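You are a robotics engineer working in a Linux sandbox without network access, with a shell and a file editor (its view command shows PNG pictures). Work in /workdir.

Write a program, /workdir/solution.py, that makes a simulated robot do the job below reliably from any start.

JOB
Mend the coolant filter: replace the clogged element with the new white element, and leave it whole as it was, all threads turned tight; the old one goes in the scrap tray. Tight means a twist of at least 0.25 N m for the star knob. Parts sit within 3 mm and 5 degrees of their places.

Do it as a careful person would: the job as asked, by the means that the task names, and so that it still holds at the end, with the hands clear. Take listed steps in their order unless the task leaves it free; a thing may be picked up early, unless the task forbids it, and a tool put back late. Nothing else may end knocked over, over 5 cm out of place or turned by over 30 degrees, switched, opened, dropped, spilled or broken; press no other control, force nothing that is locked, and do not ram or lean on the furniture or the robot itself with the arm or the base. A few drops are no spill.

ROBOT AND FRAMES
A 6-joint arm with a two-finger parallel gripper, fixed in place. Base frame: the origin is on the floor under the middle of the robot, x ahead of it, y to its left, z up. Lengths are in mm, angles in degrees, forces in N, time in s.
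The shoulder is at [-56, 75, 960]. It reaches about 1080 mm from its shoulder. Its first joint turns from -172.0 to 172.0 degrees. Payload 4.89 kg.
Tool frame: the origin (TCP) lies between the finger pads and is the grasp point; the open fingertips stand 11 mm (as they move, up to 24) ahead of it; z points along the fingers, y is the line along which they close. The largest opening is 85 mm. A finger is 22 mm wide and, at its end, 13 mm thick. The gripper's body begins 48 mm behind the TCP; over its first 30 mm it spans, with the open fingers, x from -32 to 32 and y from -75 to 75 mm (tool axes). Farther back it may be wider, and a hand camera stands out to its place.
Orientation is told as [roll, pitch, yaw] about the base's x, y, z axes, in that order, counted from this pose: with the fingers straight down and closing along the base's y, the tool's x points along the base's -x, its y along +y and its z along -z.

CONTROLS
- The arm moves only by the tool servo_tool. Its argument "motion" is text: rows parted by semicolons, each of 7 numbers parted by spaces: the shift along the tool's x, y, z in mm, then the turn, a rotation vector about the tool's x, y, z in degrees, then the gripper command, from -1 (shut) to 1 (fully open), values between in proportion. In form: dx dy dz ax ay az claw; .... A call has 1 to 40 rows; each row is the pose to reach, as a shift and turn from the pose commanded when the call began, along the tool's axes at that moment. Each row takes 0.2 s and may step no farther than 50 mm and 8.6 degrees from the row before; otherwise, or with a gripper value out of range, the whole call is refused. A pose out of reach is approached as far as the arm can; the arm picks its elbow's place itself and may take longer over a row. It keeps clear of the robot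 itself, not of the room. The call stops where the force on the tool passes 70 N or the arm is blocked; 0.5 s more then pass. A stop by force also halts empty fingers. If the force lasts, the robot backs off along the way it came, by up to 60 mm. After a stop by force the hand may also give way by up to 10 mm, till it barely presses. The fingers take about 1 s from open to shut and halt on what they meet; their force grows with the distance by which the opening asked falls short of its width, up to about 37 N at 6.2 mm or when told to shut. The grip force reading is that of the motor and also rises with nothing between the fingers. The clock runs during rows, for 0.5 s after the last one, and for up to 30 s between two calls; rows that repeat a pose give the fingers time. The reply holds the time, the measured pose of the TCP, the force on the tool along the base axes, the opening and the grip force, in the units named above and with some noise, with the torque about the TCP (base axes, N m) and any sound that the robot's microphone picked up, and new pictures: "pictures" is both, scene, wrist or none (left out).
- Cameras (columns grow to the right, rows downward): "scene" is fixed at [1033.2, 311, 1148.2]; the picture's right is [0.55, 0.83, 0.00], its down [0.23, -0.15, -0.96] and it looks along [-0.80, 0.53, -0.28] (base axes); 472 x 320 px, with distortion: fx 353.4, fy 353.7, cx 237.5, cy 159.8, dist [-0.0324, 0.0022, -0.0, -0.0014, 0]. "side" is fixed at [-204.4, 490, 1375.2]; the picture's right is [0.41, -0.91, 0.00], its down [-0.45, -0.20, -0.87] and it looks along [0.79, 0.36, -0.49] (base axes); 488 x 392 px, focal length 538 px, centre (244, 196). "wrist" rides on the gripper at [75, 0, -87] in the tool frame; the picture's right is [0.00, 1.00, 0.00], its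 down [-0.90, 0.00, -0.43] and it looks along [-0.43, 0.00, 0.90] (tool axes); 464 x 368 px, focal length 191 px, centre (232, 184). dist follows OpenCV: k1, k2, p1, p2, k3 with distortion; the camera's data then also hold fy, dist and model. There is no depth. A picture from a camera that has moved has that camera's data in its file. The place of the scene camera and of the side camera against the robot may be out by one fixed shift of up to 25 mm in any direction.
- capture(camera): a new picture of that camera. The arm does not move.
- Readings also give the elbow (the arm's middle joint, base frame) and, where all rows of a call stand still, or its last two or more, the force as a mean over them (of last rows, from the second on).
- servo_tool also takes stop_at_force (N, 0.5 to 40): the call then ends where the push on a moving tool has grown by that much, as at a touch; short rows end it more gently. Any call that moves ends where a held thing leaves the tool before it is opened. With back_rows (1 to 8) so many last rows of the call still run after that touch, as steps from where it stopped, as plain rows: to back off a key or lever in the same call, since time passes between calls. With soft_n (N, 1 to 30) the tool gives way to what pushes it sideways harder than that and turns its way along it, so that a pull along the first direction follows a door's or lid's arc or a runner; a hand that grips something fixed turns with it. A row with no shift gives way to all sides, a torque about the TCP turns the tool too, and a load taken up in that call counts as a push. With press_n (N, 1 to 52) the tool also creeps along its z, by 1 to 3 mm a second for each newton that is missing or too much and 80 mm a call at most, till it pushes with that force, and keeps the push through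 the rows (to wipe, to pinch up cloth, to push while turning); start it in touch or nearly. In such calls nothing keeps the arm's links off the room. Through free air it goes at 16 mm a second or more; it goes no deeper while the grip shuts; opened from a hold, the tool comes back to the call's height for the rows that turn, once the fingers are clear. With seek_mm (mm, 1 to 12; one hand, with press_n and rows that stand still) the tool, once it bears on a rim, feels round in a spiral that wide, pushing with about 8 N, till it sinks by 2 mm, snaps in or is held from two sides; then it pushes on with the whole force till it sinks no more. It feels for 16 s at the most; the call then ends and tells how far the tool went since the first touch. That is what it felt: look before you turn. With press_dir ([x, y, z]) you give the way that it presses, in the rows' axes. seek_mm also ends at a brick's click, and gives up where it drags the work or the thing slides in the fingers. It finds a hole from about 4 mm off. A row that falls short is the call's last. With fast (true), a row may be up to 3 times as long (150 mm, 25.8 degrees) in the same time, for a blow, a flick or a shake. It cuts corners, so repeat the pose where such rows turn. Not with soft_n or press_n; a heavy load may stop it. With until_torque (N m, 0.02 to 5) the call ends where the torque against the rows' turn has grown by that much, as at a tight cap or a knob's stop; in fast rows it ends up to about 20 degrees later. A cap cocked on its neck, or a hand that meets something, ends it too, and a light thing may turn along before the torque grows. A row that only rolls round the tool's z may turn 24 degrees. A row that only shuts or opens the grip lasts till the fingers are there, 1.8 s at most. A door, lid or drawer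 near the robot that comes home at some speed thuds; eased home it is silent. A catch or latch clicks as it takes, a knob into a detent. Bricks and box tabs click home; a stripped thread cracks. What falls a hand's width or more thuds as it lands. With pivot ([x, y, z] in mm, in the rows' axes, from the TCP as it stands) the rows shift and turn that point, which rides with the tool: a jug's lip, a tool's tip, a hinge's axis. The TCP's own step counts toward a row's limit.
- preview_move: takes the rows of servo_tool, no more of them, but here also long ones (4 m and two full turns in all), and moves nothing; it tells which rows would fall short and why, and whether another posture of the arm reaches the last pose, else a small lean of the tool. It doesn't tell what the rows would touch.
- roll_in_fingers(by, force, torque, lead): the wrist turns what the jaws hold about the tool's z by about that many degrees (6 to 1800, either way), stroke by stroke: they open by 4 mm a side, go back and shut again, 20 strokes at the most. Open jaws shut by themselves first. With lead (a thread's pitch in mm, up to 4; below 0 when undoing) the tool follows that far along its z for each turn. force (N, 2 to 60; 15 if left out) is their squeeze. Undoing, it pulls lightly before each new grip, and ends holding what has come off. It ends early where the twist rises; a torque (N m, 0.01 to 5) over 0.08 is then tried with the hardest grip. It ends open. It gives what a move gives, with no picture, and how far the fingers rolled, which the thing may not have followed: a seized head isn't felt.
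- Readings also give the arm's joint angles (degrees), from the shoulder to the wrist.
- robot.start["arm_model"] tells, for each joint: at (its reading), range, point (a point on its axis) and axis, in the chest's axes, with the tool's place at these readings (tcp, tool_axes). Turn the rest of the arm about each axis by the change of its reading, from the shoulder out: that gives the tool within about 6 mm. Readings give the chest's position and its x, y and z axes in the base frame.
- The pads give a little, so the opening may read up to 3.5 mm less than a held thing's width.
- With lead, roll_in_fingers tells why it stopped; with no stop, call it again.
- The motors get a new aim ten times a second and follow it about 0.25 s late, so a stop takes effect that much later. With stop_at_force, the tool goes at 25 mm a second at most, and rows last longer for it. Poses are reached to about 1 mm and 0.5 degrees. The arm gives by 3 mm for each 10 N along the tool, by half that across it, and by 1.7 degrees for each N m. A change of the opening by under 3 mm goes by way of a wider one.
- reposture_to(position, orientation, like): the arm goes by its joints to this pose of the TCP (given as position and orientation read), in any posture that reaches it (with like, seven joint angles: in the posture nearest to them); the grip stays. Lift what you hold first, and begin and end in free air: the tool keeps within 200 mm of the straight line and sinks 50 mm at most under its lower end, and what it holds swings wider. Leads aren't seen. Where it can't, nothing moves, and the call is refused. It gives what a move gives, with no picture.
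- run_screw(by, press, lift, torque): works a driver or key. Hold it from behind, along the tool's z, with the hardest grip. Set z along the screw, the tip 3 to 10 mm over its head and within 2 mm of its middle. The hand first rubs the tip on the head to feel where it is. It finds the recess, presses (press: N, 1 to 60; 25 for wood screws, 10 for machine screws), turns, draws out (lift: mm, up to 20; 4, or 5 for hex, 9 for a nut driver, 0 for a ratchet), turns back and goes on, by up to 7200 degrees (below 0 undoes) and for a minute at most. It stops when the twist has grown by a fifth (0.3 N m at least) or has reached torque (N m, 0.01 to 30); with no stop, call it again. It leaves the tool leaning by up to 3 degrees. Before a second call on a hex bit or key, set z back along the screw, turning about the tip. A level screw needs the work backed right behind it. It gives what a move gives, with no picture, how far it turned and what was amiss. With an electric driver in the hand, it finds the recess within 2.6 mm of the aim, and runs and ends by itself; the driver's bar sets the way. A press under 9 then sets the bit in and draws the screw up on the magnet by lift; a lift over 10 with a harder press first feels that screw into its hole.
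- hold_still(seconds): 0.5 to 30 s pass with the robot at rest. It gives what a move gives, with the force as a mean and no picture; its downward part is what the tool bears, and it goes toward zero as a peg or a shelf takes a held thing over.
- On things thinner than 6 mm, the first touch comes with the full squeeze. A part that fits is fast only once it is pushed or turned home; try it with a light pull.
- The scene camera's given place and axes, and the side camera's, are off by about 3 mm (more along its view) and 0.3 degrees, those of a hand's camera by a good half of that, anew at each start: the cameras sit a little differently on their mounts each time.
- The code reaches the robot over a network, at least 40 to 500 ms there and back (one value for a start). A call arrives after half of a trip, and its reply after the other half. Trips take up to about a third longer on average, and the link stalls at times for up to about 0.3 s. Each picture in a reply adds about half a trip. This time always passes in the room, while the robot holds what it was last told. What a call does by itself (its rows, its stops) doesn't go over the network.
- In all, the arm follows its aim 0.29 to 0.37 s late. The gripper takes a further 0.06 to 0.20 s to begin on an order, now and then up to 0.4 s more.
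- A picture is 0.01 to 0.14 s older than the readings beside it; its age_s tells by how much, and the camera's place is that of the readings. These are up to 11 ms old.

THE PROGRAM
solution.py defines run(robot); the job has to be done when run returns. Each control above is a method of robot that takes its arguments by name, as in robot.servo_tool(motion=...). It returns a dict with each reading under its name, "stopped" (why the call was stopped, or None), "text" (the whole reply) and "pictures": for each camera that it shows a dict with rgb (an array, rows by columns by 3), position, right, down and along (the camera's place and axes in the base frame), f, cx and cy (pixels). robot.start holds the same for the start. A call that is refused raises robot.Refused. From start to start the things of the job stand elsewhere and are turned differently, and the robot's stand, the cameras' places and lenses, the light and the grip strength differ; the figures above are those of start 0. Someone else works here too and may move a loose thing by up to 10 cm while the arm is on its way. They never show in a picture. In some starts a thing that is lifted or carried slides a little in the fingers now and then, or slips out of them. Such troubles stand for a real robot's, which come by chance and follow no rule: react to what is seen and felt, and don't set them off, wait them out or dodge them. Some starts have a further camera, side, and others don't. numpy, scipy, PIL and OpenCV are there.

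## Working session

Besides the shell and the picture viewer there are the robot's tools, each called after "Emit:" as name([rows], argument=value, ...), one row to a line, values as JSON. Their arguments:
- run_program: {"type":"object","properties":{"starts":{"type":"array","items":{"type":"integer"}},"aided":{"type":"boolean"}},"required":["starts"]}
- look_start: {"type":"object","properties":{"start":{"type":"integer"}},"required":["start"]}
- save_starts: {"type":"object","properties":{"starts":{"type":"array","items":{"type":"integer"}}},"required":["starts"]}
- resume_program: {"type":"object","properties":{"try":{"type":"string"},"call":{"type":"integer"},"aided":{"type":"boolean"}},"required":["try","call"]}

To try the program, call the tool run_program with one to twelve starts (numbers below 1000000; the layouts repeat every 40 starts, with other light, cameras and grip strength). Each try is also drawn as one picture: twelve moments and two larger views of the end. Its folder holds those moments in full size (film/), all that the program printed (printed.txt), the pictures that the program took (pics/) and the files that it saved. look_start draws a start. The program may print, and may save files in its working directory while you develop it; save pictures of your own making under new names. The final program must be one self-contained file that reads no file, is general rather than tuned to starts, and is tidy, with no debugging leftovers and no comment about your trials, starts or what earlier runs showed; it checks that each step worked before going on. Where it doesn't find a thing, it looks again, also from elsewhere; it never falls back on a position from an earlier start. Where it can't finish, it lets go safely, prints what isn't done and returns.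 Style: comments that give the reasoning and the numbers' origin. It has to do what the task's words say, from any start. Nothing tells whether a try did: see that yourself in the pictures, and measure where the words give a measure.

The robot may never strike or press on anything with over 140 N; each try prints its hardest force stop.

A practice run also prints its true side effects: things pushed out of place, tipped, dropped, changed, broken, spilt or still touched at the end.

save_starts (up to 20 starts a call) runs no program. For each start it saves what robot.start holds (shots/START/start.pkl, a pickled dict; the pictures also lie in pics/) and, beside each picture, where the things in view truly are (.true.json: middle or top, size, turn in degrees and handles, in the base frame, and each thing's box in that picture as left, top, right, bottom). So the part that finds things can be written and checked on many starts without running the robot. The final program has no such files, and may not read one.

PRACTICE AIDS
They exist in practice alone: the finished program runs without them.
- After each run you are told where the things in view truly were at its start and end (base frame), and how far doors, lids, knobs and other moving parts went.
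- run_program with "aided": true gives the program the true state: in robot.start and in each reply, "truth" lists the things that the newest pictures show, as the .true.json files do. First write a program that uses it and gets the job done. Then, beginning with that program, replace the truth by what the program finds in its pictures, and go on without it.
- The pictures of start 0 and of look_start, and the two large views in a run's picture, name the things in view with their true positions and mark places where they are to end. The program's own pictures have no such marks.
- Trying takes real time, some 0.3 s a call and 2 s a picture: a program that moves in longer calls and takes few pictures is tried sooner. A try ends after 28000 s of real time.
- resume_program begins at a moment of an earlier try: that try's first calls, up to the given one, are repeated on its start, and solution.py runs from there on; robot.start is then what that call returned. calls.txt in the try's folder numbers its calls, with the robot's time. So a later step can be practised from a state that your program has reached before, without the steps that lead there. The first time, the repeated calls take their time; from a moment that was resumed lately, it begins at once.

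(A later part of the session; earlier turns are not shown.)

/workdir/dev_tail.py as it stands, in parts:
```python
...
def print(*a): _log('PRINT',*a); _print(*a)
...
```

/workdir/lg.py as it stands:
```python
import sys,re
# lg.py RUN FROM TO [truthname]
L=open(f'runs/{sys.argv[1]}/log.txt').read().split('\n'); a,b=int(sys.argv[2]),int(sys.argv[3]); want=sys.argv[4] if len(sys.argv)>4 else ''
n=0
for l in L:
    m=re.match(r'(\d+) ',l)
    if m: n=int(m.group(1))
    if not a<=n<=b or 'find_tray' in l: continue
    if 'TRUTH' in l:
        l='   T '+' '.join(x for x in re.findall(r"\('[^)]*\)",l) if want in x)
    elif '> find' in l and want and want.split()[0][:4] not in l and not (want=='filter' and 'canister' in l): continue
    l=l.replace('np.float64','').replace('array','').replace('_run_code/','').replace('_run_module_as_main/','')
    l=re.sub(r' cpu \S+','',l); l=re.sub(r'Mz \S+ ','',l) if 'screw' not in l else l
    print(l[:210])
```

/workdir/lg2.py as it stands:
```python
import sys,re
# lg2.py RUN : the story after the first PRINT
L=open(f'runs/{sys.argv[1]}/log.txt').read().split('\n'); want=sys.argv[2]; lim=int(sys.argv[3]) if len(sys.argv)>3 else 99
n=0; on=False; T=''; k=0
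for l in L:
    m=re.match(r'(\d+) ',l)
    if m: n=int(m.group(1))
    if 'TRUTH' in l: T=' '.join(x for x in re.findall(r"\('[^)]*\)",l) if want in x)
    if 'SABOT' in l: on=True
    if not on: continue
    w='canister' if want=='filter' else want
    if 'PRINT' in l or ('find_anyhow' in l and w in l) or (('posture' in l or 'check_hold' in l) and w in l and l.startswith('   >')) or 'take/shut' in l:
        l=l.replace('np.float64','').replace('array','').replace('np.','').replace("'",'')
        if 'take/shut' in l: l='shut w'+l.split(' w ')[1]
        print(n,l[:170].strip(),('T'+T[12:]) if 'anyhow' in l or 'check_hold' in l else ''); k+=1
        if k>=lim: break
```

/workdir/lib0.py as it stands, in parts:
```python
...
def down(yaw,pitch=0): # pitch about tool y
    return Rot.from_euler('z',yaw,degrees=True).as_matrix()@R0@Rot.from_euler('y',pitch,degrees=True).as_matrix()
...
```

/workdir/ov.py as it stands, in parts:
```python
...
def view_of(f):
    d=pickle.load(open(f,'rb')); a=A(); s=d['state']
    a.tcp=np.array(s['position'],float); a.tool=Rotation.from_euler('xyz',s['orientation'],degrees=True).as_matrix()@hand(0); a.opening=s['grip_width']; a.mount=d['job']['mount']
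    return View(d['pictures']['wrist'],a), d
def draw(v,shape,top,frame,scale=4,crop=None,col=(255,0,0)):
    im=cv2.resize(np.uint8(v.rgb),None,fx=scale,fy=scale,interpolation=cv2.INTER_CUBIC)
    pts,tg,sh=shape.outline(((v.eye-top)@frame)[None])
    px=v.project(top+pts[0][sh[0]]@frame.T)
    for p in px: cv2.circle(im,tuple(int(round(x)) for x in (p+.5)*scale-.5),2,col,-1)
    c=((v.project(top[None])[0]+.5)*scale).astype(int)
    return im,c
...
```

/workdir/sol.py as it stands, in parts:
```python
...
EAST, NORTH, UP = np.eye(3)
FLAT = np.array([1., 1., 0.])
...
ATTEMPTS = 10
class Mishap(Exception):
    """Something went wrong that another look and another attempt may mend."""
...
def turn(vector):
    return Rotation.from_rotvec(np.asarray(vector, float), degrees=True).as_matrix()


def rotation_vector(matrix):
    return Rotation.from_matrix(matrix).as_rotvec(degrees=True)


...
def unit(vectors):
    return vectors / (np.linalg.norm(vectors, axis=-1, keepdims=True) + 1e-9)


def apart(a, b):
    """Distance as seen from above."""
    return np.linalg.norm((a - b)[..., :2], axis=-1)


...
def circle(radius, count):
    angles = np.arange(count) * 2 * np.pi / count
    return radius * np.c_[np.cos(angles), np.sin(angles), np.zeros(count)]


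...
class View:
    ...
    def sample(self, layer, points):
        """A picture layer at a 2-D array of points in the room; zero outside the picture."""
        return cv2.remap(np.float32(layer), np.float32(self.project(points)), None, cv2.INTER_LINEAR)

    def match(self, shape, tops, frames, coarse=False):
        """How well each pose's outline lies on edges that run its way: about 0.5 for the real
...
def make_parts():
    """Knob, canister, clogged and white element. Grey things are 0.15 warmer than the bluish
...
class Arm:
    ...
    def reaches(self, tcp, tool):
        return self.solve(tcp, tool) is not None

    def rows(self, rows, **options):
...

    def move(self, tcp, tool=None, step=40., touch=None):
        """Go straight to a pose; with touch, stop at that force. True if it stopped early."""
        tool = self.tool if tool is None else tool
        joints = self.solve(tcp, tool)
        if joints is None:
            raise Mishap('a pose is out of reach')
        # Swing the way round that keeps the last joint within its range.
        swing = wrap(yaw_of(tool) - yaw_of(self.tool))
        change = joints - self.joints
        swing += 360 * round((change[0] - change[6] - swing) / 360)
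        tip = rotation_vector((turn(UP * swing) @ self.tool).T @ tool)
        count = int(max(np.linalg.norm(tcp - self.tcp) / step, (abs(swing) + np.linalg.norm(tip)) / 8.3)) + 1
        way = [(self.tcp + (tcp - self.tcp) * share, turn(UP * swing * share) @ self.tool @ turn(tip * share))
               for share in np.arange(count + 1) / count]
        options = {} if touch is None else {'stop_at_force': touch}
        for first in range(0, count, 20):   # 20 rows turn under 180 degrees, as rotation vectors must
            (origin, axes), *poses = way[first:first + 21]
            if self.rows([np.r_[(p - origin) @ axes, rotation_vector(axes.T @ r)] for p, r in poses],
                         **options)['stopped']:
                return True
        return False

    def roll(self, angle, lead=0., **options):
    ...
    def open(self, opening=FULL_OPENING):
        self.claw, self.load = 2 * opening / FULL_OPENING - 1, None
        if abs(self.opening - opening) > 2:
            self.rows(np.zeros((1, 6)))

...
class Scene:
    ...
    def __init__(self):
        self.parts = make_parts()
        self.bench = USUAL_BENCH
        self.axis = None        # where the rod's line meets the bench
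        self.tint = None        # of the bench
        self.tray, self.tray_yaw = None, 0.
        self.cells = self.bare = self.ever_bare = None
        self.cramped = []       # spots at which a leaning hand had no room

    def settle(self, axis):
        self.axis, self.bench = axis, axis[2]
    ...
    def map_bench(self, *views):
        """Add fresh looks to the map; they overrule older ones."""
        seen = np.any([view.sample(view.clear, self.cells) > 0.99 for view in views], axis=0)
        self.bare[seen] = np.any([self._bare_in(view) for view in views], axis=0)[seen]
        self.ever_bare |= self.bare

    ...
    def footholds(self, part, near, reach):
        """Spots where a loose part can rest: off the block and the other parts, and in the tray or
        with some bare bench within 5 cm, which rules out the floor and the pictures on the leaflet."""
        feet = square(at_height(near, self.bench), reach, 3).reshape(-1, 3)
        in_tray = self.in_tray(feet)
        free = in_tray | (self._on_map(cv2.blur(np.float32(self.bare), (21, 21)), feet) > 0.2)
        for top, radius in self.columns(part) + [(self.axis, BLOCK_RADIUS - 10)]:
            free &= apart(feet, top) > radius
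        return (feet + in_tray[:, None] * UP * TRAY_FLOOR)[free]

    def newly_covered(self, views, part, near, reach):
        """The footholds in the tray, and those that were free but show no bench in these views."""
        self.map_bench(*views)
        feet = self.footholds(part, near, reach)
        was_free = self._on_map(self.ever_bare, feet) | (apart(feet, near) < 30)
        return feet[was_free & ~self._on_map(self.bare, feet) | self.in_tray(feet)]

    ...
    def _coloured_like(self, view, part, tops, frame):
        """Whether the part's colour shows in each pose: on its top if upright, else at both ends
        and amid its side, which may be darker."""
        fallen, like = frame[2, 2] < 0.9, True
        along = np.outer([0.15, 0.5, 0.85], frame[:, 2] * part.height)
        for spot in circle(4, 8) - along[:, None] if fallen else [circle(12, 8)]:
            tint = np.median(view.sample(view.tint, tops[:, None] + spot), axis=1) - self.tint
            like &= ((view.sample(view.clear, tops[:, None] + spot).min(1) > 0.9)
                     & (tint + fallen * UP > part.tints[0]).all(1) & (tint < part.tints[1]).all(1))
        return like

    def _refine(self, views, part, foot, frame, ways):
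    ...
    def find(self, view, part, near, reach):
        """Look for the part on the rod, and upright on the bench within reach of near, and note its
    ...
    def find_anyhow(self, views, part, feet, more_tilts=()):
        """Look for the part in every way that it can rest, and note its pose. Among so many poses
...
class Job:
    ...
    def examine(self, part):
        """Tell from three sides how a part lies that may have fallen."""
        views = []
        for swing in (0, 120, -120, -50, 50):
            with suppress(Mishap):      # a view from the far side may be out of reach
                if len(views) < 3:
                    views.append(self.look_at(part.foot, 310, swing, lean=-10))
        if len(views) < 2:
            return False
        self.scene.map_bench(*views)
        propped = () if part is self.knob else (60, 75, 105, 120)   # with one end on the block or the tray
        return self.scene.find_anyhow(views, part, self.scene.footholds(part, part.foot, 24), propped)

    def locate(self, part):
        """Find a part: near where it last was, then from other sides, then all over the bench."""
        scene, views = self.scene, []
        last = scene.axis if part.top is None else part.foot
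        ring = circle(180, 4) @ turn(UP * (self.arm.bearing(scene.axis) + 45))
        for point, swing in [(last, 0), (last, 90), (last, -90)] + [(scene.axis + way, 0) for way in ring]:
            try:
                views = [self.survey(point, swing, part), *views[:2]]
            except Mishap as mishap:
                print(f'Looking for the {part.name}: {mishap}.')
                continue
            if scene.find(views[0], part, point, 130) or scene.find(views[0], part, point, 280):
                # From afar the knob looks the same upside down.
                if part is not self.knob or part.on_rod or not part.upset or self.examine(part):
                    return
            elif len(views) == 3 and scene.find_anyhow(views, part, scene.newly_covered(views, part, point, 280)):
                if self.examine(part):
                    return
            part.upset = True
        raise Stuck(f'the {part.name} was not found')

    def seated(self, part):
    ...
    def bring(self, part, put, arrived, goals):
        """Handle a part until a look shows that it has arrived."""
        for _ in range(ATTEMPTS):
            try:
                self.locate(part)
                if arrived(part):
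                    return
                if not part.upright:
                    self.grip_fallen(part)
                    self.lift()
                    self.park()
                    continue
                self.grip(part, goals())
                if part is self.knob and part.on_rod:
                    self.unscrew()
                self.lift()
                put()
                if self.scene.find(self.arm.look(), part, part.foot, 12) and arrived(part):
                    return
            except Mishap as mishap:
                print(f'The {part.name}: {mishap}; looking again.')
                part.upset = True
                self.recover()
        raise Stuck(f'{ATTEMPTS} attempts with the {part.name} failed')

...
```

Emit:
run_program(starts=[81,86,88,89,90,91,92,93], aided=true)

```text
start 81: the program ran to its end; ended at 588 s after 211 calls; force stops 0; side effects: none; picture: runs/026_start81/film.png
truly, at the start (base frame, mm): white element middle [366.0, 851.0, 776.0], turned -62.0 degrees; filter canister middle [380.0, 695.0, 827.0], turned 0.0 degrees; star knob middle [380.0, 695.0, 887.0], turned 0.0 degrees; filter scrap tray top [550.0, 705.0, 744.0], turned 0.0 degrees
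truly, at the end (base frame, mm): white element middle [188.0, 612.0, 760.0], turned -122.0 degrees; filter canister middle [186.0, 760.0, 787.0], turned 15.0 degrees; star knob middle [252.0, 675.0, 753.0], turned -136.0 degrees; clogged element middle [545.0, 706.0, 780.0], turned -13.0 degrees; filter scrap tray top [550.0, 705.0, 744.0], turned 0.0 degrees; black air tube middle [90.0, 707.0, 743.0]; green air tube middle [18.0, 712.0, 743.0]; black tube plug middle [109.0, 841.0, 747.0], turned 0.0 degrees; black tube plug middle [71.0, 841.0, 747.0], turned 0.0 degrees; green tube plug middle [37.0, 841.0, 747.0], turned 0.0 degrees; green tube plug middle [-1.0, 841.0, 747.0], turned 0.0 degrees; red-ringed collet middle [225.0, 835.0, 760.0], turned -2.0 degrees
SABOTAGE white element [460. 595. 740.]
The white element: it slipped out of the fingers; looking again.
The white element: it is no longer where it was; looking again.
The white element: it is no longer where it was; looking again.
The white element: it is no longer where it was; looking again.
The white element: it is no longer where it was; looking again.
The white element: it is no longer where it was; looking again.
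The white element: it is no longer where it was; looking again.
The white element: it is no longer where it was; looking again.
The white element: it is no longer where it was; looking again.
Stopped, as 10 attempts with the white element failed. Not done: fit the white element, fit the canister, tighten the knob, check that the clogged element is still in the tray.

start 86: the program ran to its end; ended at 458 s after 212 calls; force stops 0; side effects: none; picture: runs/026_start86/film.png
truly, at the start (base frame, mm): white element middle [303.0, 737.0, 776.0], turned 32.0 degrees; filter canister middle [380.0, 645.0, 827.0], turned 0.0 degrees; star knob middle [380.0, 645.0, 887.0], turned 0.0 degrees; filter scrap tray top [550.0, 655.0, 744.0], turned 0.0 degrees
truly, at the end (base frame, mm): white element middle [379.0, 645.0, 822.0], turned 38.0 degrees; filter canister middle [441.0, 740.0, 787.0], turned 17.0 degrees; star knob middle [248.0, 614.0, 753.0], turned -137.0 degrees; clogged element middle [546.0, 656.0, 780.0], turned -11.0 degrees; filter scrap tray top [550.0, 655.0, 744.0], turned 0.0 degrees; yellow-ringed collet middle [465.0, 845.0, 760.0], turned -2.0 degrees; scrap tray middle [550.0, 655.0, 755.0], turned 0.0 degrees; red-ringed collet middle [225.0, 785.0, 760.0], turned -2.0 degrees; filter leaflet middle [345.0, 1003.0, 873.0], turned 8.0 degrees; black tube plug middle [109.0, 791.0, 747.0], turned 0.0 degrees; black air tube middle [90.0, 657.0, 743.0]; black tube plug middle [71.0, 791.0, 747.0], turned 0.0 degrees
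SABOTAGE canister [395. 780. 739.]
The canister: it slipped out of the fingers; looking again.
Looking for the canister: no pose gives that view.
Looking for the canister: no pose gives that view.
The canister: it is no longer where it was; looking again.
The canister: it is no longer where it was; looking again.
The canister: it is no longer where it was; looking again.
The canister: it is no longer where it was; looking again.
The canister: it is no longer where it was; looking again.
The canister: it is no longer where it was; looking again.
The canister: it is no longer where it was; looking again.
The canister: it is no longer where it was; looking again.
The canister: it is no longer where it was; looking again.
Stopped, as 10 attempts with the canister failed. Not done: fit the canister, tighten the knob, check that the clogged element is still in the tray.

start 88: the program ran to its end; ended at 595 s after 265 calls; force stops 0; side effects: none; picture: runs/026_start88/film.png
truly, at the start (base frame, mm): white element middle [354.0, 589.0, 776.0], turned 150.0 degrees; filter canister middle [530.0, 645.0, 827.0], turned 0.0 degrees; star knob middle [530.0, 645.0, 887.0], turned 0.0 degrees; filter scrap tray top [700.0, 655.0, 744.0], turned 0.0 degrees
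truly, at the end (base frame, mm): white element middle [531.0, 645.0, 822.0], turned 140.0 degrees; filter canister middle [531.0, 646.0, 827.0], turned 3.0 degrees; star knob middle [530.0, 645.0, 887.0], turned -39.0 degrees; clogged element middle [695.0, 656.0, 780.0], turned -7.0 degrees; filter scrap tray top [701.0, 655.0, 744.0], turned 0.0 degrees; scrap tray middle [701.0, 655.0, 755.0], turned 0.0 degrees; yellow-ringed collet middle [615.0, 845.0, 760.0], turned -2.0 degrees; red-ringed collet middle [375.0, 785.0, 760.0], turned -2.0 degrees
SABOTAGE star knob [380. 605. 740.]
The star knob: it slipped out of the fingers; looking again.
The filter is mended.

start 89: the program ran to its end; ended at 668 s after 253 calls; force stops 0; side effects: none; picture: runs/026_start89/film.png
truly, at the start (base frame, mm): white element middle [445.0, 814.0, 776.0], turned -105.0 degrees; filter canister middle [430.0, 645.0, 827.0], turned 0.0 degrees; star knob middle [430.0, 645.0, 887.0], turned 0.0 degrees; filter scrap tray top [600.0, 655.0, 744.0], turned 0.0 degrees
truly, at the end (base frame, mm): white element middle [430.0, 645.0, 822.0], turned -95.0 degrees; filter canister middle [429.0, 645.0, 827.0], turned 34.0 degrees; star knob middle [430.0, 645.0, 887.0], turned -153.0 degrees; clogged element middle [598.0, 656.0, 780.0], turned -10.0 degrees; filter scrap tray top [601.0, 655.0, 744.0], turned 0.0 degrees; scrap tray middle [601.0, 655.0, 755.0], turned 0.0 degrees; yellow-ringed collet middle [515.0, 845.0, 760.0], turned -2.0 degrees
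SABOTAGE canister [235. 710. 740.]
The canister: it slipped out of the fingers; looking again.
The filter is mended.

start 90: the program ran to its end; ended at 607 s after 267 calls; force stops 0; side effects: none; picture: runs/026_start90/film.png
truly, at the start (base frame, mm): white element middle [252.0, 749.0, 776.0], turned 4.0 degrees; filter canister middle [380.0, 695.0, 827.0], turned 0.0 degrees; star knob middle [380.0, 695.0, 887.0], turned 0.0 degrees; filter scrap tray top [550.0, 705.0, 744.0], turned 0.0 degrees; black air tube middle [90.0, 707.0, 743.0]
truly, at the end (base frame, mm): white element middle [379.0, 695.0, 822.0], turned 12.0 degrees; filter canister middle [380.0, 696.0, 827.0], turned 18.0 degrees; star knob middle [380.0, 695.0, 887.0], turned -150.0 degrees; clogged element middle [549.0, 707.0, 780.0], turned -10.0 degrees; filter scrap tray top [550.0, 705.0, 744.0], turned 0.0 degrees; scrap tray middle [550.0, 705.0, 755.0], turned 0.0 degrees; yellow-ringed collet middle [465.0, 895.0, 760.0], turned -2.0 degrees
The white element: it is no longer where it was; looking again.
SABOTAGE canister [225. 740. 740.]
The canister: it slipped out of the fingers; looking again.
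The filter is mended.

start 91: the program ran to its end; ended at 1039 s after 322 calls; force stops 0; side effects: none; picture: runs/026_start91/film.png
truly, at the start (base frame, mm): white element middle [212.0, 622.0, 776.0], turned -172.0 degrees; filter canister middle [380.0, 645.0, 827.0], turned 0.0 degrees; star knob middle [380.0, 645.0, 887.0], turned 0.0 degrees; filter scrap tray top [550.0, 655.0, 744.0], turned 0.0 degrees
truly, at the end (base frame, mm): white element middle [212.0, 622.0, 776.0], turned -172.0 degrees; filter canister middle [464.0, 547.0, 787.0], turned 4.0 degrees; star knob middle [306.0, 756.0, 753.0], turned -93.0 degrees; clogged element middle [431.0, 771.0, 760.0], turned 64.0 degrees; filter scrap tray top [550.0, 655.0, 744.0], turned 0.0 degrees; yellow-ringed collet middle [465.0, 845.0, 760.0], turned -2.0 degrees; filter leaflet middle [318.0, 982.0, 873.0], turned 0.0 degrees; scrap tray middle [550.0, 655.0, 755.0], turned 0.0 degrees; red-ringed collet middle [225.0, 785.0, 760.0], turned -2.0 degrees; black tube plug middle [109.0, 791.0, 747.0], turned 0.0 degrees; black tube plug middle [71.0, 791.0, 747.0], turned 0.0 degrees; black air tube middle [90.0, 657.0, 743.0]; green tube plug middle [37.0, 791.0, 747.0], turned 0.0 degrees
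SABOTAGE clogged element [305. 550. 739.]
The clogged element: it slipped out of the fingers; looking again.
Looking for the clogged element: no pose gives that view.
Looking for the clogged element: no pose gives that view.
The clogged element: the fingers shut to 0 mm, not 40 mm; looking again.
Looking for the clogged element: no pose gives that view.
Looking for the clogged element: no pose gives that view.
The clogged element: the fingers shut to 0 mm, not 40 mm; looking again.
Looking for the clogged element: no pose gives that view.
Looking for the clogged element: no pose gives that view.
The clogged element: the fingers shut to 0 mm, not 40 mm; looking again.
Looking for the clogged element: no pose gives that view.
Looking for the clogged element: no pose gives that view.
The clogged element: the fingers shut to 0 mm, not 40 mm; looking again.
Looking for the clogged element: no pose gives that view.
Looking for the clogged element: no pose gives that view.
The clogged element: the fingers shut to 0 mm, not 40 mm; looking again.
Looking for the clogged element: no pose gives that view.
Looking for the clogged element: no pose gives that view.
The clogged element: the fingers shut to 0 mm, not 40 mm; looking again.
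Looking for the clogged element: no pose gives that view.
Looking for the clogged element: no pose gives that view.
The clogged element: the fingers shut to 0 mm, not 40 mm; looking again.
Stopped, as 10 attempts with the clogged element failed. Not done: scrap the clogged element, fit the white element, fit the canister, tighten the knob, check that the clogged element is still in the tray.

start 92: the program ran to its end; ended at 881 s after 325 calls; force stops 0; side effects: none; picture: runs/026_start92/film.png
truly, at the start (base frame, mm): white element middle [287.0, 588.0, 776.0], turned 48.0 degrees; filter canister middle [430.0, 645.0, 827.0], turned 0.0 degrees; star knob middle [430.0, 645.0, 887.0], turned 0.0 degrees; filter scrap tray top [600.0, 655.0, 744.0], turned 0.0 degrees
truly, at the end (base frame, mm): white element middle [430.0, 646.0, 822.0], turned 54.0 degrees; filter canister middle [431.0, 644.0, 827.0], turned -1.0 degrees; star knob middle [430.0, 645.0, 887.0], turned 147.0 degrees; clogged element middle [597.0, 655.0, 780.0], turned -9.0 degrees; filter scrap tray top [600.0, 655.0, 744.0], turned 0.0 degrees; scrap tray middle [600.0, 655.0, 755.0], turned 0.0 degrees; yellow-ringed collet middle [515.0, 845.0, 760.0], turned -2.0 degrees
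SABOTAGE star knob [280. 620. 740.]
The star knob: it slipped out of the fingers; looking again.
The filter is mended.

start 93: the program ran to its end; ended at 419 s after 189 calls; force stops 0; side effects: none; picture: runs/026_start93/film.png
truly, at the start (base frame, mm): white element middle [387.0, 609.0, 776.0], turned -45.0 degrees; filter canister middle [380.0, 695.0, 827.0], turned 0.0 degrees; star knob middle [380.0, 695.0, 887.0], turned 0.0 degrees; filter scrap tray top [550.0, 705.0, 744.0], turned 0.0 degrees
truly, at the end (base frame, mm): white element middle [180.0, 609.0, 760.0], turned -28.0 degrees; filter canister middle [180.0, 770.0, 787.0], turned 15.0 degrees; star knob middle [250.0, 675.0, 753.0], turned -135.0 degrees; clogged element middle [546.0, 707.0, 780.0], turned -10.0 degrees; filter scrap tray top [550.0, 705.0, 744.0], turned 0.0 degrees; black air tube middle [90.0, 707.0, 743.0]; green air tube middle [18.0, 712.0, 743.0]; black tube plug middle [71.0, 841.0, 747.0], turned 0.0 degrees; black tube plug middle [109.0, 841.0, 747.0], turned 0.0 degrees; green tube plug middle [37.0, 841.0, 747.0], turned 0.0 degrees; green tube plug middle [-1.0, 841.0, 747.0], turned 0.0 degrees; red-ringed collet middle [225.0, 835.0, 760.0], turned -2.0 degrees
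SABOTAGE white element [180. 615. 739.]
The white element: it slipped out of the fingers; looking again.
The white element: it is no longer where it was; looking again.
The white element: it is no longer where it was; looking again.
The white element: it is no longer where it was; looking again.
The white element: it is no longer where it was; looking again.
The white element: it is no longer where it was; looking again.
The white element: it is no longer where it was; looking again.
The white element: it is no longer where it was; looking again.
The white element: it is no longer where it was; looking again.
The white element: it is no longer where it was; looking again.
Stopped, as 10 attempts with the white element failed. Not done: fit the white element, fit the canister, tighten the knob, check that the clogged element is still in the tray.
```

```bash
cd /workdir && for r in "026_start81 white" "026_start86 filter" "026_start93 white"; do set -- $r; echo == $1; n=$(grep -B3 "no longer" runs/$1/log.txt | grep -oE "^[0-9]+" | head -1); python lg.py $1 $((n-14)) $((n+5)) $2 | grep -vE "/move|/open" | cut -c1-190; done
```

```text
== 026_start81
2 find_filter/look_at/look 5.3 [483.1, 603.2, 1075.0] [0.1, -12.0, 55.0] F [-0.18, 0.32, 0.43] w 85.4 
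   T ('white el', [366.0, 851.0, 776.0], 0)
4 measure_filter/look_at/look 22.2 [390.5, 716.3, 1006.9] [-0.1, -0.1, 65.2] F [-0.14, -0.13, 0.08] w 85.4 
   T ('white el', [366.0, 851.0, 776.0], 0)
== 026_start86
2 find_filter/look_at/look 6.3 [465.9, 522.7, 1076.9] [0.2, -12.1, 52.2] F [-0.03, -0.1, 0.03] w 85.1 
   T ('filter c', [380.0, 645.0, 827.0], 0)
4 measure_filter/look_at/look 22.4 [392.8, 665.7, 1007.0] [-0.3, 0.0, 63.5] F [0.15, 0.1, 0.36] w 85.1 
   T ('filter c', [380.0, 645.0, 827.0], 0)
== 026_start93
2 find_filter/look_at/look 3.8 [463.8, 593.2, 1077.7] [0.1, -12.0, 55.8] F [-0.2, 0.03, -0.16] w 85.0 
   T ('white el', [387.0, 609.0, 776.0], 0)
4 measure_filter/look_at/look 19.9 [389.0, 717.7, 1006.3] [-0.2, 0.1, 65.5] F [-0.12, 0.2, 0.08] w 85.0 
   T ('white el', [387.0, 609.0, 776.0], 0)
```

```bash
cd /workdir && python lg2.py 026_start91 clogg 24 | cut -c1-200
```

```text
113 PRINT SABOTAGE clogged element [305. 550. 739.] 
114 PRINT The clogged element: it slipped out of the fingers; looking again. 
122 > find_anyhow (clogged element, True_, 2230, ([286.9, 566.6, 760.2]), foot, ([309.1, 538.3, 739.4]), tilt, 89, 128, spin, 38, [0.28, 0.43, 0.43]) cpu 6.5 T [309.0, 538.0, 760.0], 90)
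129 > find_anyhow (clogged element, True_, 289, ([286.7, 566. , 759.5]), foot, ([308.6, 537.5, 739.4]), tilt, 90, 128, spin, 38, [0.38, 0.42, 0.37]) cpu 15.3 T [309.0, 538.0, 760.0], 90)
129 > posture (clogged element, 62, 0, room, (12.0)) cpu 0.1 
135 shut w39.7 
137 > check_hold (clogged element, ([-37.1,  -0. ,   9.7]), (-89.7), ([285.2, 565.5, 985.5])) cpu 0.2 T [307.0, 537.0, 986.0], 90)
137 > posture (clogged element, 90, 0, room, (5.0)) cpu 0.1 
139 > check_hold (clogged element, ([-37.1,  -0. ,   9.7]), (-89.7), ([129.8, 760.4, 985.3])) cpu 0.2 T [166.0, 755.0, 986.0], 90)
142 > check_hold (clogged element, ([-37.1,  -0. ,   9.7]), (-89.7), ([128.4, 758.2, 760.4])) cpu 0.2 T [164.0, 753.0, 761.0], 90)
152 > find_anyhow (clogged element, True_, 1652, ([128.3, 760. , 759.2]), foot, ([164. , 755.3, 739.4]), tilt, 90, 173, spin, 83, [0.33, 0.3, 0.36]) cpu 5.4 T [164.0, 755.0, 760.0], 90)
159 > find_anyhow (clogged element, True_, 289, ([128.3, 759.9, 759.2]), foot, ([163.9, 754.9, 739.4]), tilt, 90, 172, spin, 82, [0.37, 0.35, 0.34]) cpu 13.0 T [164.0, 755.0, 760.0], 90)
159 > posture (clogged element, 90, 0, room, (33.0)) cpu 0.1 
164 shut w39.6 
166 > check_hold (clogged element, ([-36. ,  -0. ,  10.7]), (-90.2), ([128.2, 757.5, 985.9])) cpu 0.2 T [165.0, 752.0, 986.0], 90)
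166 > posture (clogged element, 90, 0, room, (19.9)) cpu 0.1 
168 > check_hold (clogged element, ([-36. ,  -0. ,  10.7]), (-90.2), ([395.7, 783.4, 984.8])) cpu 0.2 T [429.0, 768.0, 985.0], 90)
171 > check_hold (clogged element, ([-36. ,  -0. ,  10.7]), (-90.2), ([397.1, 784.7, 760.1])) cpu 0.2 T [430.0, 769.0, 761.0], 90)
176 PRINT Looking for the clogged element: no pose gives that view. 
176 PRINT Looking for the clogged element: no pose gives that view. 
180 > find_anyhow (clogged element, True_, 2938, ([397.1, 786.3, 759.3]), foot, ([429.8, 771.1, 739.4]), tilt, 90, 155, spin, 65, [0.4, 0.37, 0.42]) cpu 4.4 T [431.0, 771.0, 760.0], 90)
187 > find_anyhow (clogged element, True_, 289, ([398.3, 787. , 759.2]), foot, ([430.7, 771.3, 739.4]), tilt, 90, 154, spin, 64, [0.4, 0.38, 0.31]) cpu 16.8 T [431.0, 771.0, 760.0], 90)
187 > posture (clogged element, 89, 45, room, (17.9)) cpu 0.0 
194 shut w0.0 
```

```bash
cd /workdir && for r in "026_start81 white" "026_start86 filter" "026_start93 white"; do set -- $r; echo == $1; n=$(awk '/^[0-9]+ /{n=$1} /no longer/{print n; exit}' runs/$1/log.txt); python lg.py $1 $((n-9)) $((n+3)) $2 | grep -vE "/move|/open|   T" | cut -c1-190; done; python lg.py 026_start91 187 196 clogg | cut -c1-180
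```

```text
== 026_start81
160 set_down/check_hold/look 450.0 [186.3, 610.1, 770.2] [-0.1, -8.1, 148.3] F [-0.14, 0.12, 0.15] w 40.2 
   > check_hold ('white element', ([-35. ,  -0. ,  15.4]), (-98.0), ([155. , 629.5, 759.9]))
165 survey/look_at/look 460.8 [177.0, 574.5, 1077.4] [-0.3, 0.0, 78.6] F [-0.07, -0.18, -0.28] w 62.6 
   > find ('white element', np.True_, 130, ([101.1, 602.7, 814.3]), 'tilt', 13, -52, 'spin', -122, False, 0.45)
   > posture ('white element', -15, 0, 'room', (9.1))
168 grip/look 468.6 [99.1, 603.4, 850.9] [0.2, -0.1, 71.0] F [0.05, 0.18, 0.04] w 62.6 
   > find ('white element', np.False_, 12, ([101.1, 602.7, 814.3]), 'tilt', 13, -52, 'spin', -122, False, None)
   > find ('white element', np.False_, 130, ([101.1, 602.7, 814.3]), 'tilt', 13, -52, 'spin', -122, False, None)
PRINT The white element: it is no longer where it was; looking again.
171 survey/look_at/look 475.7 [94.3, 570.5, 1076.3] [0.2, 0.2, 86.8] F [-0.09, 0.18, -0.21] w 62.6 
   > find ('white element', np.True_, 130, ([ 89.4, 605.2, 813.9]), 'tilt', 9, -92, 'spin', -122, False, 0.42)
   > posture ('white element', 15, 0, 'room', (14.7))
== 026_start86
154 fit/_sab 332.4 [394.8, 778.3, 860.9] [0.0, -53.0, 131.4] F [0.13, 0.07, 0.18] w 84.9 
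PRINT The canister: it slipped out of the fingers; looking again.
157 survey/look_at/look 339.2 [381.8, 745.4, 1077.5] [0.1, 0.0, 66.5] F [-0.04, 0.14, -0.06] w 84.9 
   > find ('canister', np.False_, 130, ([ 394.9,  779.7, 1003.3]), 'tilt', 0, '', 'spin', 69, False, None)
   > find ('canister', np.False_, 280, ([ 394.9,  779.7, 1003.3]), 'tilt', 0, '', 'spin', 69, False, None)
PRINT Looking for the canister: no pose gives that view.
PRINT Looking for the canister: no pose gives that view.
159 survey/look_at/look 349.0 [304.5, 439.7, 1076.0] [0.1, -0.1, 61.1] F [-0.09, 0.06, 0.1] w 84.9 
   > find ('canister', np.False_, 130, ([ 394.9,  779.7, 1003.3]), 'tilt', 0, '', 'spin', 69, False, None)
   > find ('canister', np.True_, 280, ([439.6, 741.1, 833.3]), 'tilt', 0, '', 'spin', 69, False, 0.32)
   > posture ('canister', 0, 0, 'room', (9.0))
163 grip/look 360.1 [439.9, 741.2, 868.8] [0.2, 0.0, 63.0] F [-0.15, 0.02, 0.03] w 78.3 
   > find ('canister', False, 12, ([439.6, 741.1, 833.3]), 'tilt', 0, '', 'spin', 69, False, None)
   > find ('canister', np.False_, 130, ([439.6, 741.1, 833.3]), 'tilt', 0, '', 'spin', 69, False, None)
PRINT The canister: it is no longer where it was; looking again.
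166 survey/look_at/look 365.8 [422.6, 706.5, 1077.4] [-0.3, 0.2, 63.0] F [-0.19, -0.33, -0.13] w 78.3 
   > find ('canister', np.True_, 130, ([439.6, 739.6, 833.3]), 'tilt', 0, '', 'spin', 69, False, 0.43)
   > posture ('canister', -15, 0, 'room', (13.8))
== 026_start93
PRINT SABOTAGE white element [180. 615. 739.]
133 fit/_sab 287.1 [180.4, 615.5, 825.1] [0.1, -50.5, 64.8] F [-0.02, -0.06, -0.05] w 84.7 
PRINT The white element: it slipped out of the fingers; looking again.
136 survey/look_at/look 292.7 [172.0, 576.9, 1077.2] [0.2, -0.1, 78.9] F [0.11, -0.14, 0.52] w 84.7 
   > find ('white element', np.True_, 130, ([100.8, 602.7, 813.6]), 'tilt', 13, -50, 'spin', -5, False, 0.45)
   > posture ('white element', 45, 0, 'room', (13.8))
140 grip/look 302.5 [101.2, 602.9, 849.3] [0.0, 0.1, 130.9] F [-0.03, -0.03, 0.01] w 61.8 
   > find ('white element', np.False_, 12, ([100.8, 602.7, 813.6]), 'tilt', 13, -50, 'spin', -5, False, None)
   > find ('white element', np.False_, 130, ([100.8, 602.7, 813.6]), 'tilt', 13, -50, 'spin', -5, False, None)
PRINT The white element: it is no longer where it was; looking again.
143 survey/look_at/look 309.2 [93.6, 570.3, 1077.1] [0.0, 0.0, 86.6] F [0.18, -0.03, -0.4] w 61.8 
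   > find ('white element', np.True_, 130, ([ 88.9, 602.4, 813.4]), 'tilt', 10, -93, 'spin', -5, False, 0.45)
   > posture ('white element', 15, 0, 'room', (15.7))
187 examine/look_at/look 543.9 [422.2, 782.0, 951.4] [-0.2, -2.1, -55.4] F [-0.06, -0.31, 0.07] w 62.2 
   T ('clogged ', [431.0, 771.0, 760.0], 90)
   > find_anyhow ('clogged element', np.True_, 289, ([398.3, 787. , 759.2]), 'foot', ([430.7, 771.3, 739.4]), 'tilt', 90, 154, 'spin', 64, [0.4, 0.38, 0.31])
   > posture ('clogged element', 89, 45, 'room', (17.9))
188 grip_fallen/travel/move 564.5 [422.1, 777.3, 949.1] [0.2, 12.5, 11.4] F [0.3, -0.2, 0.1] w 62.2 ['out of reach, approached as far as the arm can: row 11 (row ']
189 grip_fallen/travel/move 565.7 [421.7, 776.0, 947.9] [0.1, 12.6, 12.2] F [1.0, 0.4, 0.1] w 62.2 ['out of reach, approached as far as the arm can: row 1 (row 1']
190 grip_fallen/travel/move 567.1 [421.6, 774.2, 944.2] [0.2, 13.0, 15.3] F [0.5, -0.6, -0.4] w 62.2 ['out of reach, approached as far as the arm can: row 1 (row 1']
191 grip_fallen/travel/move 568.4 [421.1, 773.6, 943.8] [0.2, 13.0, 16.1] F [0.1, -0.1, 0.3] w 62.2 ['out of reach, approached as far as the arm can: row 1 (row 1']
192 grip_fallen/take/move 569.7 [419.6, 771.1, 939.6] [0.1, 13.5, 19.1] F [-0.5, 0.0, 0.2] w 62.2 ['out of reach, approached as far as the arm can: row 1 (row 1']
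193 grip_fallen/take/move 571.1 [419.4, 770.1, 937.4] [0.0, 13.6, 19.9] F [-0.5, 0.3, -0.4] w 62.2 ['out of reach, approached as far as the arm can: row 1 (row 1']
194 grip_fallen/take/shut 573.2 [419.1, 770.3, 937.8] [0.0, 13.6, 20.0] F [0.01, 0.06, 0.11] w 0.0 
PRINT The clogged element: the fingers shut to 0 mm, not 40 mm; looking again.
195 scrap_clogged/recover/open 575.4 [419.1, 770.3, 937.7] [0.0, 13.6, 20.0] F [-0.03, 0.13, 0.05] w 60.3 
196 survey/look_at/move 578.1 [415.2, 737.8, 1076.7] [-0.2, 0.1, 64.2] F [0.4, -0.4, -0.3] w 60.3 
```

```bash
cd /workdir && grep -l "out of reach, approached" runs/0[12]*/log.txt; grep -h "out of reach, approached" runs/01[4-9]*/log.txt runs/02[0-5]*/log.txt | cut -c1-150 | head; cat > t21.py <<'E'
from ov import *
row=[]
for f,i,top,tilt,hd in (('026_start93/136_look_at',3,(100.8,602.7,813.6),13,-50),('026_start86/166_look_at',1,(439.6,739.6,833.3),0,0),('026_start86/163_grip',1,(439.6,739.6,833.3),0,0)):
    v,d=view_of(f'runs/{f}.pkl'); p=make_parts()[i]
    im,c=draw(v,p.shape,np.array(top),turn(turn(UP*hd)@NORTH*tilt),scale=4 if 'look' in f else 2,col=(0,255,0))
    row.append(cv2.getRectSubPix(im,(520,440),(float(c[0]),float(c[1]))))
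    print([(t['name'],t['centre'],t.get('tilt')) for t in d['truth'] if t['name'] in ('filter canister','white element')])
cv2.imwrite('v/m.png',np.hstack(row)[...,::-1])
E
python t21.py
```

```text
runs/021_start37/log.txt
runs/025_start86/log.txt
runs/026_start91/log.txt
127 examine/look_at/move 297.1 [541.5, 754.3, 951.5] [-0.3, -0.2, 106.3] F [0.4, 0.0, -0.5] Mz -0.03 w 59.7 ['out of reach, approached as far as the a
129 examine/look_at/move 300.2 [544.2, 751.1, 950.8] [-0.6, 0.3, 95.3] F [0.7, -0.1, 0.7] Mz -0.01 w 59.7 ['out of reach, approached as far as the arm
130 examine/look_at/move 301.5 [542.1, 750.0, 949.9] [0.1, 0.3, 91.8] F [0.5, 0.2, 0.4] Mz -0.01 w 59.7 ['out of reach, approached as far as the arm c
348 examine/look_at/move 809.4 [540.3, 755.3, 952.4] [-0.2, -0.9, 103.6] F [-0.6, -0.5, 0.6] Mz 0.0 w 60.5 ['out of reach, approached as far as the ar
350 examine/look_at/move 812.7 [542.9, 752.1, 950.7] [-0.3, 0.0, 92.0] F [0.5, -0.4, 0.0] Mz -0.01 w 60.5 ['out of reach, approached as far as the arm
351 examine/look_at/move 814.0 [541.2, 751.0, 951.3] [0.3, 0.0, 88.6] F [0.4, -0.1, -0.3] Mz -0.01 w 60.5 ['out of reach, approached as far as the arm
165 examine/look_at/move 378.5 [394.8, 823.5, 949.2] [-0.2, 5.9, 145.9] F [0.5, -0.6, 0.3] Mz -0.05 w 84.7 ['out of reach, approached as far as the ar
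166 examine/look_at/move 379.8 [394.1, 821.8, 948.9] [-0.6, 5.9, 137.0] F [-0.3, 0.5, -1.0] Mz 0.01 w 84.7 ['out of reach, approached as far as the ar
[('white element', [180.0, 609.0, 760.0], 90), ('filter canister', [180.0, 770.0, 787.0], 0)]
[('white element', [379.0, 645.0, 822.0], 0), ('filter canister', [441.0, 740.0, 787.0], 180)]
[('white element', [379.0, 645.0, 822.0], 0), ('filter canister', [441.0, 740.0, 787.0], 180)]
```

View /workdir/v/m.png

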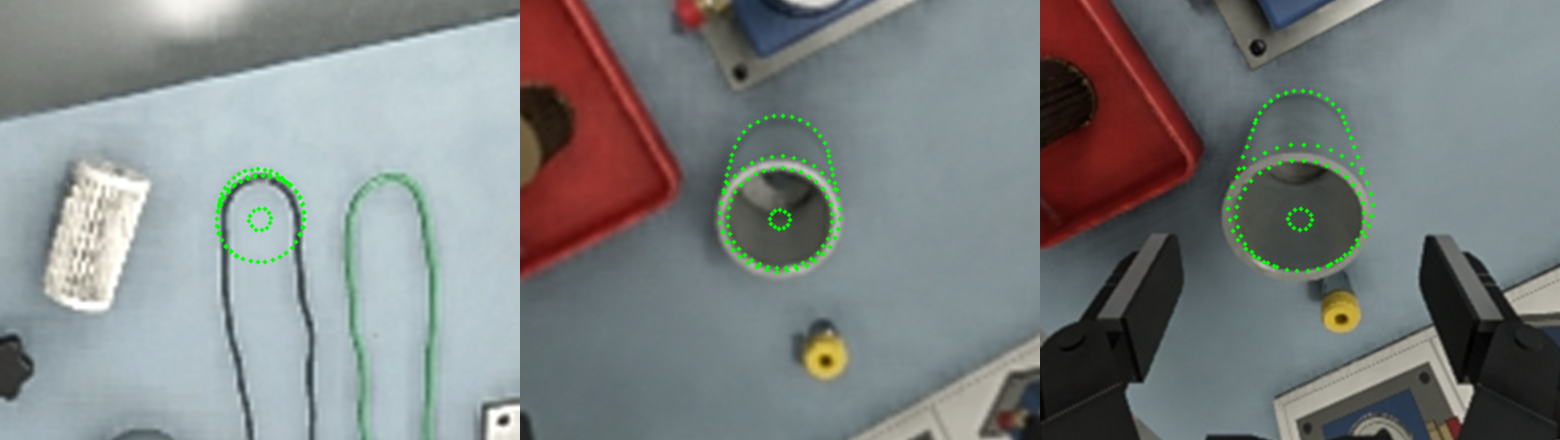

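```bash
cd /workdir && cat > t23.py <<'E'
from ov import *
import glob
from multiprocessing import Pool
np.set_printoptions(suppress=True,precision=2,linewidth=200)
def one(run):
    out=[]
    P=make_parts()
    for f in sorted(glob.glob(run+'/[0-9]*_look_at.pkl')+glob.glob(run+'/[0-9]*_grip.pkl')):
        try: v,d=view_of(f)
        except Exception: continue
        j=d['job']
        if j['axis'] is None or 'truth' not in d: continue
        for t in d['truth']:
            p={'filter canister':P[1],'white element':P[3]}.get(t['name'])
            if p is None or t.get('tilt',0)>3: continue
            top=np.array(t['centre'])+UP*p.height/2
            m=v.match(p.shape,top[None],np.eye(3),True)[0]
            if m<0.33 or v.sample(v.clear,top[None,None]+circle(12,8)).min()<0.9: continue
            out.append((f[5:],p.name[:5],round(float(m),2),np.median(v.sample(v.tint,top[None,None]+circle(12,8)),axis=1)[0]-j['tint']))
    return out
if __name__=='__main__':
    with Pool(2) as P: R=sum(P.map(one,sorted(glob.glob('runs/02[1-6]_*'))),[])
    R.sort(key=lambda r:np.max(abs(r[3])/[0.06,0.04,0.15]))
    print(len(R))
    for r in R[:12]: print(r)
    for f,top in (('026_start93/136_look_at',(100.8,602.7,813.6)),('026_start93/143_look_at',(88.9,602.4,813.4)),('026_start81/165_look_at',(101.1,602.7,814.3))):
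        v,d=view_of(f'runs/{f}.pkl'); print('phantom',np.median(v.sample(v.tint,np.array(top)[None,None]+circle(12,8)),axis=1)[0]-d['job']['tint'])
E
OMP_NUM_THREADS=1 python t23.py
```

```text
1061
('021_start96/119_look_at.pkl', 'canis', 0.54, array([ 0.12, -0.02,  0.28], dtype=float32))
('026_start88/102_look_at.pkl', 'white', 0.56, array([ 0.11, -0.02,  0.29], dtype=float32))
('021_start96/099_look_at.pkl', 'canis', 0.65, array([ 0.12, -0.02,  0.22], dtype=float32))
('023_start80/185_look_at.pkl', 'canis', 0.47, array([ 0.1 , -0.02,  0.3 ], dtype=float32))
('026_start88/122_look_at.pkl', 'white', 0.57, array([ 0.12, -0.02,  0.3 ], dtype=float32))
('021_start41/118_look_at.pkl', 'canis', 0.5, array([ 0.12, -0.04,  0.29], dtype=float32))
('021_start41/079_look_at.pkl', 'white', 0.41, array([ 0.12, -0.04,  0.29], dtype=float32))
('023_start80/121_look_at.pkl', 'white', 0.51, array([ 0.12, -0.02,  0.27], dtype=float32))
('025_start88/127_look_at.pkl', 'white', 0.56, array([ 0.12, -0.02,  0.29], dtype=float32))
('023_start77/018_look_at.pkl', 'white', 0.61, array([ 0.12, -0.02,  0.23], dtype=float32))
('025_start88/101_look_at.pkl', 'white', 0.57, array([ 0.11, -0.02,  0.31], dtype=float32))
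('023_start77/102_look_at.pkl', 'white', 0.53, array([ 0.12, -0.02,  0.29], dtype=float32))
phantom [ 0.01 -0.    0.04]
phantom [ 0.   -0.    0.01]
phantom [ 0.   -0.    0.01]
```

```bash
cd /workdir && cp sol.py sol_v4.py && python - <<'E'
s=open('sol.py').read()
def rep(old,new):
    global s
    assert s.count(old)==1,(s.count(old),old); s=s.replace(old,new)
rep("""        and amid its side, which may be darker.\"\"\"
""","""        and amid its side, which may be darker. A top with the bench's own colour is just the
        bench, ringed by a tube's bend; a shiny side may well mirror it, though.\"\"\"
""")
rep("""                     & (tint + fallen * UP > part.tints[0]).all(1) & (tint < part.tints[1]).all(1))
""","""                     & (tint + fallen * UP > part.tints[0]).all(1) & (tint < part.tints[1]).all(1)
                     & (fallen | (abs(tint) > [0.05, 0.04, 0.08]).any(1)))
""")
rep("""        self.cramped = []       # spots at which a leaning hand had no room
""","""        self.cramped = []       # spots at which a leaning hand had no room
        self.ruled_out = []     # spots at which the part now sought only seemed to be
""")
rep("""            free &= apart(feet, top) > radius
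""","""            free &= apart(feet, top) > radius
        for spot in self.ruled_out:
            free &= apart(feet, spot) > 15
""")
rep("""        if len(views) < 2:
            return False
        self.scene.map_bench(*views)
        propped = () if part is self.knob else (60, 75, 105, 120)   # with one end on the block or the tray
        return self.scene.find_anyhow(views, part, self.scene.footholds(part, part.foot, 24), propped)

    def locate(self, part):
        \"\"\"Find a part: near where it last was, then from other sides, then all over the bench.\"\"\"
        scene, views = self.scene, []
""","""        if len(views) > 1:
            scene.map_bench(*views)
            propped = () if part is self.knob else (60, 75, 105, 120)   # one end on the block or the tray
            if scene.find_anyhow(views, part, scene.footholds(part, part.foot, 24), propped):
                return True
        scene.ruled_out.append(part.foot)
        return False

    def locate(self, part, wary=False):
        \"\"\"Find a part: near where it last was, then from other sides, then all over the bench.
        When wary, one look from afar is not trusted, as a part may look the same upside down.\"\"\"
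        scene, views = self.scene, []
""")
rep("""        \"\"\"Tell from three sides how a part lies that may have fallen.\"\"\"
        views = []
""","""        \"\"\"Tell from three sides how a part lies that may have fallen; False if it is not there.\"\"\"
        scene, views = self.scene, []
""")
rep("""            if scene.find(views[0], part, point, 130) or scene.find(views[0], part, point, 280):
                # From afar the knob looks the same upside down.
                if part is not self.knob or part.on_rod or not part.upset or self.examine(part):
                    return
            elif len(views) == 3 and scene.find_anyhow(views, part, scene.newly_covered(views, part, point, 280)):
                if self.examine(part):
                    return
            part.upset = True
""","""            if scene.find(views[0], part, point, 130) or scene.find(views[0], part, point, 280):
                found = part.on_rod or not (wary or part is self.knob and part.upset) or self.examine(part)
            else:
                found = (len(views) == 3 and scene.find_anyhow(views, part, scene.newly_covered(views, part, point, 280))
                         and self.examine(part))
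            if found:
                scene.ruled_out.clear()
                return
            part.upset = True
""")
rep("""        for _ in range(ATTEMPTS):
            try:
                self.locate(part)
""","""        for attempt in range(ATTEMPTS):
            try:
                self.locate(part, wary=attempt > 1)
""")
rep("""        count = int(max(np.linalg.norm(tcp - self.tcp) / step, (abs(swing) + np.linalg.norm(tip)) / 8.3)) + 1
        way = [(self.tcp + (tcp - self.tcp) * share, turn(UP * swing * share) @ self.tool @ turn(tip * share))
               for share in np.arange(count + 1) / count]
        options = {} if touch is None else {'stop_at_force': touch}
        for first in range(0, count, 20):   # 20 rows turn under 180 degrees, as rotation vectors must
            (origin, axes), *poses = way[first:first + 21]
            if self.rows([np.r_[(p - origin) @ axes, rotation_vector(axes.T @ r)] for p, r in poses],
                         **options)['stopped']:
                return True
        return False
""","""        way = self._way(tcp, swing, tip, step)
        if abs(swing) > 45 and touch is None:
            # Midway through a wide swing a leaning hand may need more reach than at either end.
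            ways = (self._way(tcp, swing, tip, step, bow) for bow in (0, 80, 160))
            way = next((way for way in ways if all(self.reaches(*pose) for pose in way[2:-2:2])), way)
        options = {} if touch is None else {'stop_at_force': touch}
        for first in range(0, len(way) - 1, 20):    # 20 rows turn under 180 degrees, as rotation vectors must
            (origin, axes), *poses = way[first:first + 21]
            if self.rows([np.r_[(p - origin) @ axes, rotation_vector(axes.T @ r)] for p, r in poses],
                         **options)['stopped']:
                return True
            place, axes = poses[-1]
            if np.linalg.norm(np.r_[place - self.tcp, rotation_vector(axes.T @ self.tool)]) > 12:
                raise Mishap('the arm fell short')
        return False
""")
rep("""    def move(self, tcp, tool=None, step=40., touch=None):
""","""    def _way(self, tcp, swing, tip, step, bow=0.):
        \"\"\"Poses from here to there, one row apart, on a line that bows so far toward the robot.\"\"\"
        shift, inward = tcp - self.tcp, unit((self.foot - tcp) * FLAT)
        count = int(max((np.linalg.norm(shift) + np.pi * bow) / step, (abs(swing) + np.linalg.norm(tip)) / 8.3)) + 1
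        return [(self.tcp + shift * share + inward * bow * np.sin(np.pi * share),
                 turn(UP * swing * share) @ self.tool @ turn(tip * share)) for share in np.arange(count + 1) / count]

    def move(self, tcp, tool=None, step=40., touch=None):
""")
open('sol.py','w').write(s)
E
awk 'length>120{print FILENAME": "FNR}' sol.py; python -c "import sol"; grep -n "def locate" -A26 sol.py
```

```text
sol.py: 843
828:    def locate(self, part, wary=False):
829-        """Find a part: near where it last was, then from other sides, then all over the bench.
830-        When wary, one look from afar is not trusted, as a part may look the same upside down."""
831-        scene, views = self.scene, []
832-        last = scene.axis if part.top is None else part.foot
833-        ring = circle(180, 4) @ turn(UP * (self.arm.bearing(scene.axis) + 45))
834-        for point, swing in [(last, 0), (last, 90), (last, -90)] + [(scene.axis + way, 0) for way in ring]:
835-            try:
836-                views = [self.survey(point, swing, part), *views[:2]]
837-            except Mishap as mishap:
838-                print(f'Looking for the {part.name}: {mishap}.')
839-                continue
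840-            if scene.find(views[0], part, point, 130) or scene.find(views[0], part, point, 280):
841-                found = part.on_rod or not (wary or part is self.knob and part.upset) or self.examine(part)
842-            else:
843-                found = (len(views) == 3 and scene.find_anyhow(views, part, scene.newly_covered(views, part, point, 280))
844-                         and self.examine(part))
845-            if found:
846-                scene.ruled_out.clear()
847-                return
848-            part.upset = True
849-        raise Stuck(f'the {part.name} was not found')
850-
851-    def seated(self, part):
852-        """Whether the part is home on the rod, by a close and slanting look at its top. That tells
853-        the height to about 2 mm; a part caught on the rod's tip stands 10 mm high or more."""
854-        arm, scene = self.arm, self.scene
```

```bash
cd /workdir && python - <<'E'
s=open('sol.py').read()
def rep(old,new):
    global s
    assert s.count(old)==1,(s.count(old),old); s=s.replace(old,new)
rep("""            if scene.find(views[0], part, point, 130) or scene.find(views[0], part, point, 280):
                found = part.on_rod or not (wary or part is self.knob and part.upset) or self.examine(part)
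            else:
                found = (len(views) == 3 and scene.find_anyhow(views, part, scene.newly_covered(views, part, point, 280))
                         and self.examine(part))
            if found:
""","""            found = scene.find(views[0], part, point, 130) or scene.find(views[0], part, point, 280)
            sure = found and (part.on_rod or not (wary or part is self.knob and part.upset))
            if not found and len(views) == 3:
                found = scene.find_anyhow(views, part, scene.newly_covered(views, part, point, 280))
            if sure or found and self.examine(part):
""")
rep("""        When wary, one look from afar is not trusted, as a part may look the same upside down.\"\"\"
""","""        When wary, or after the knob was dropped, one look from afar is not trusted, as a part may
        look the same upside down.\"\"\"
""")
open('sol.py','w').write(s)
E
awk 'length>120{print FILENAME": "FNR}' sol.py; python -c "import sol"; cat sol.py dev_tail.py exp_slip.py > solution.py
```

```text
(no output)
```

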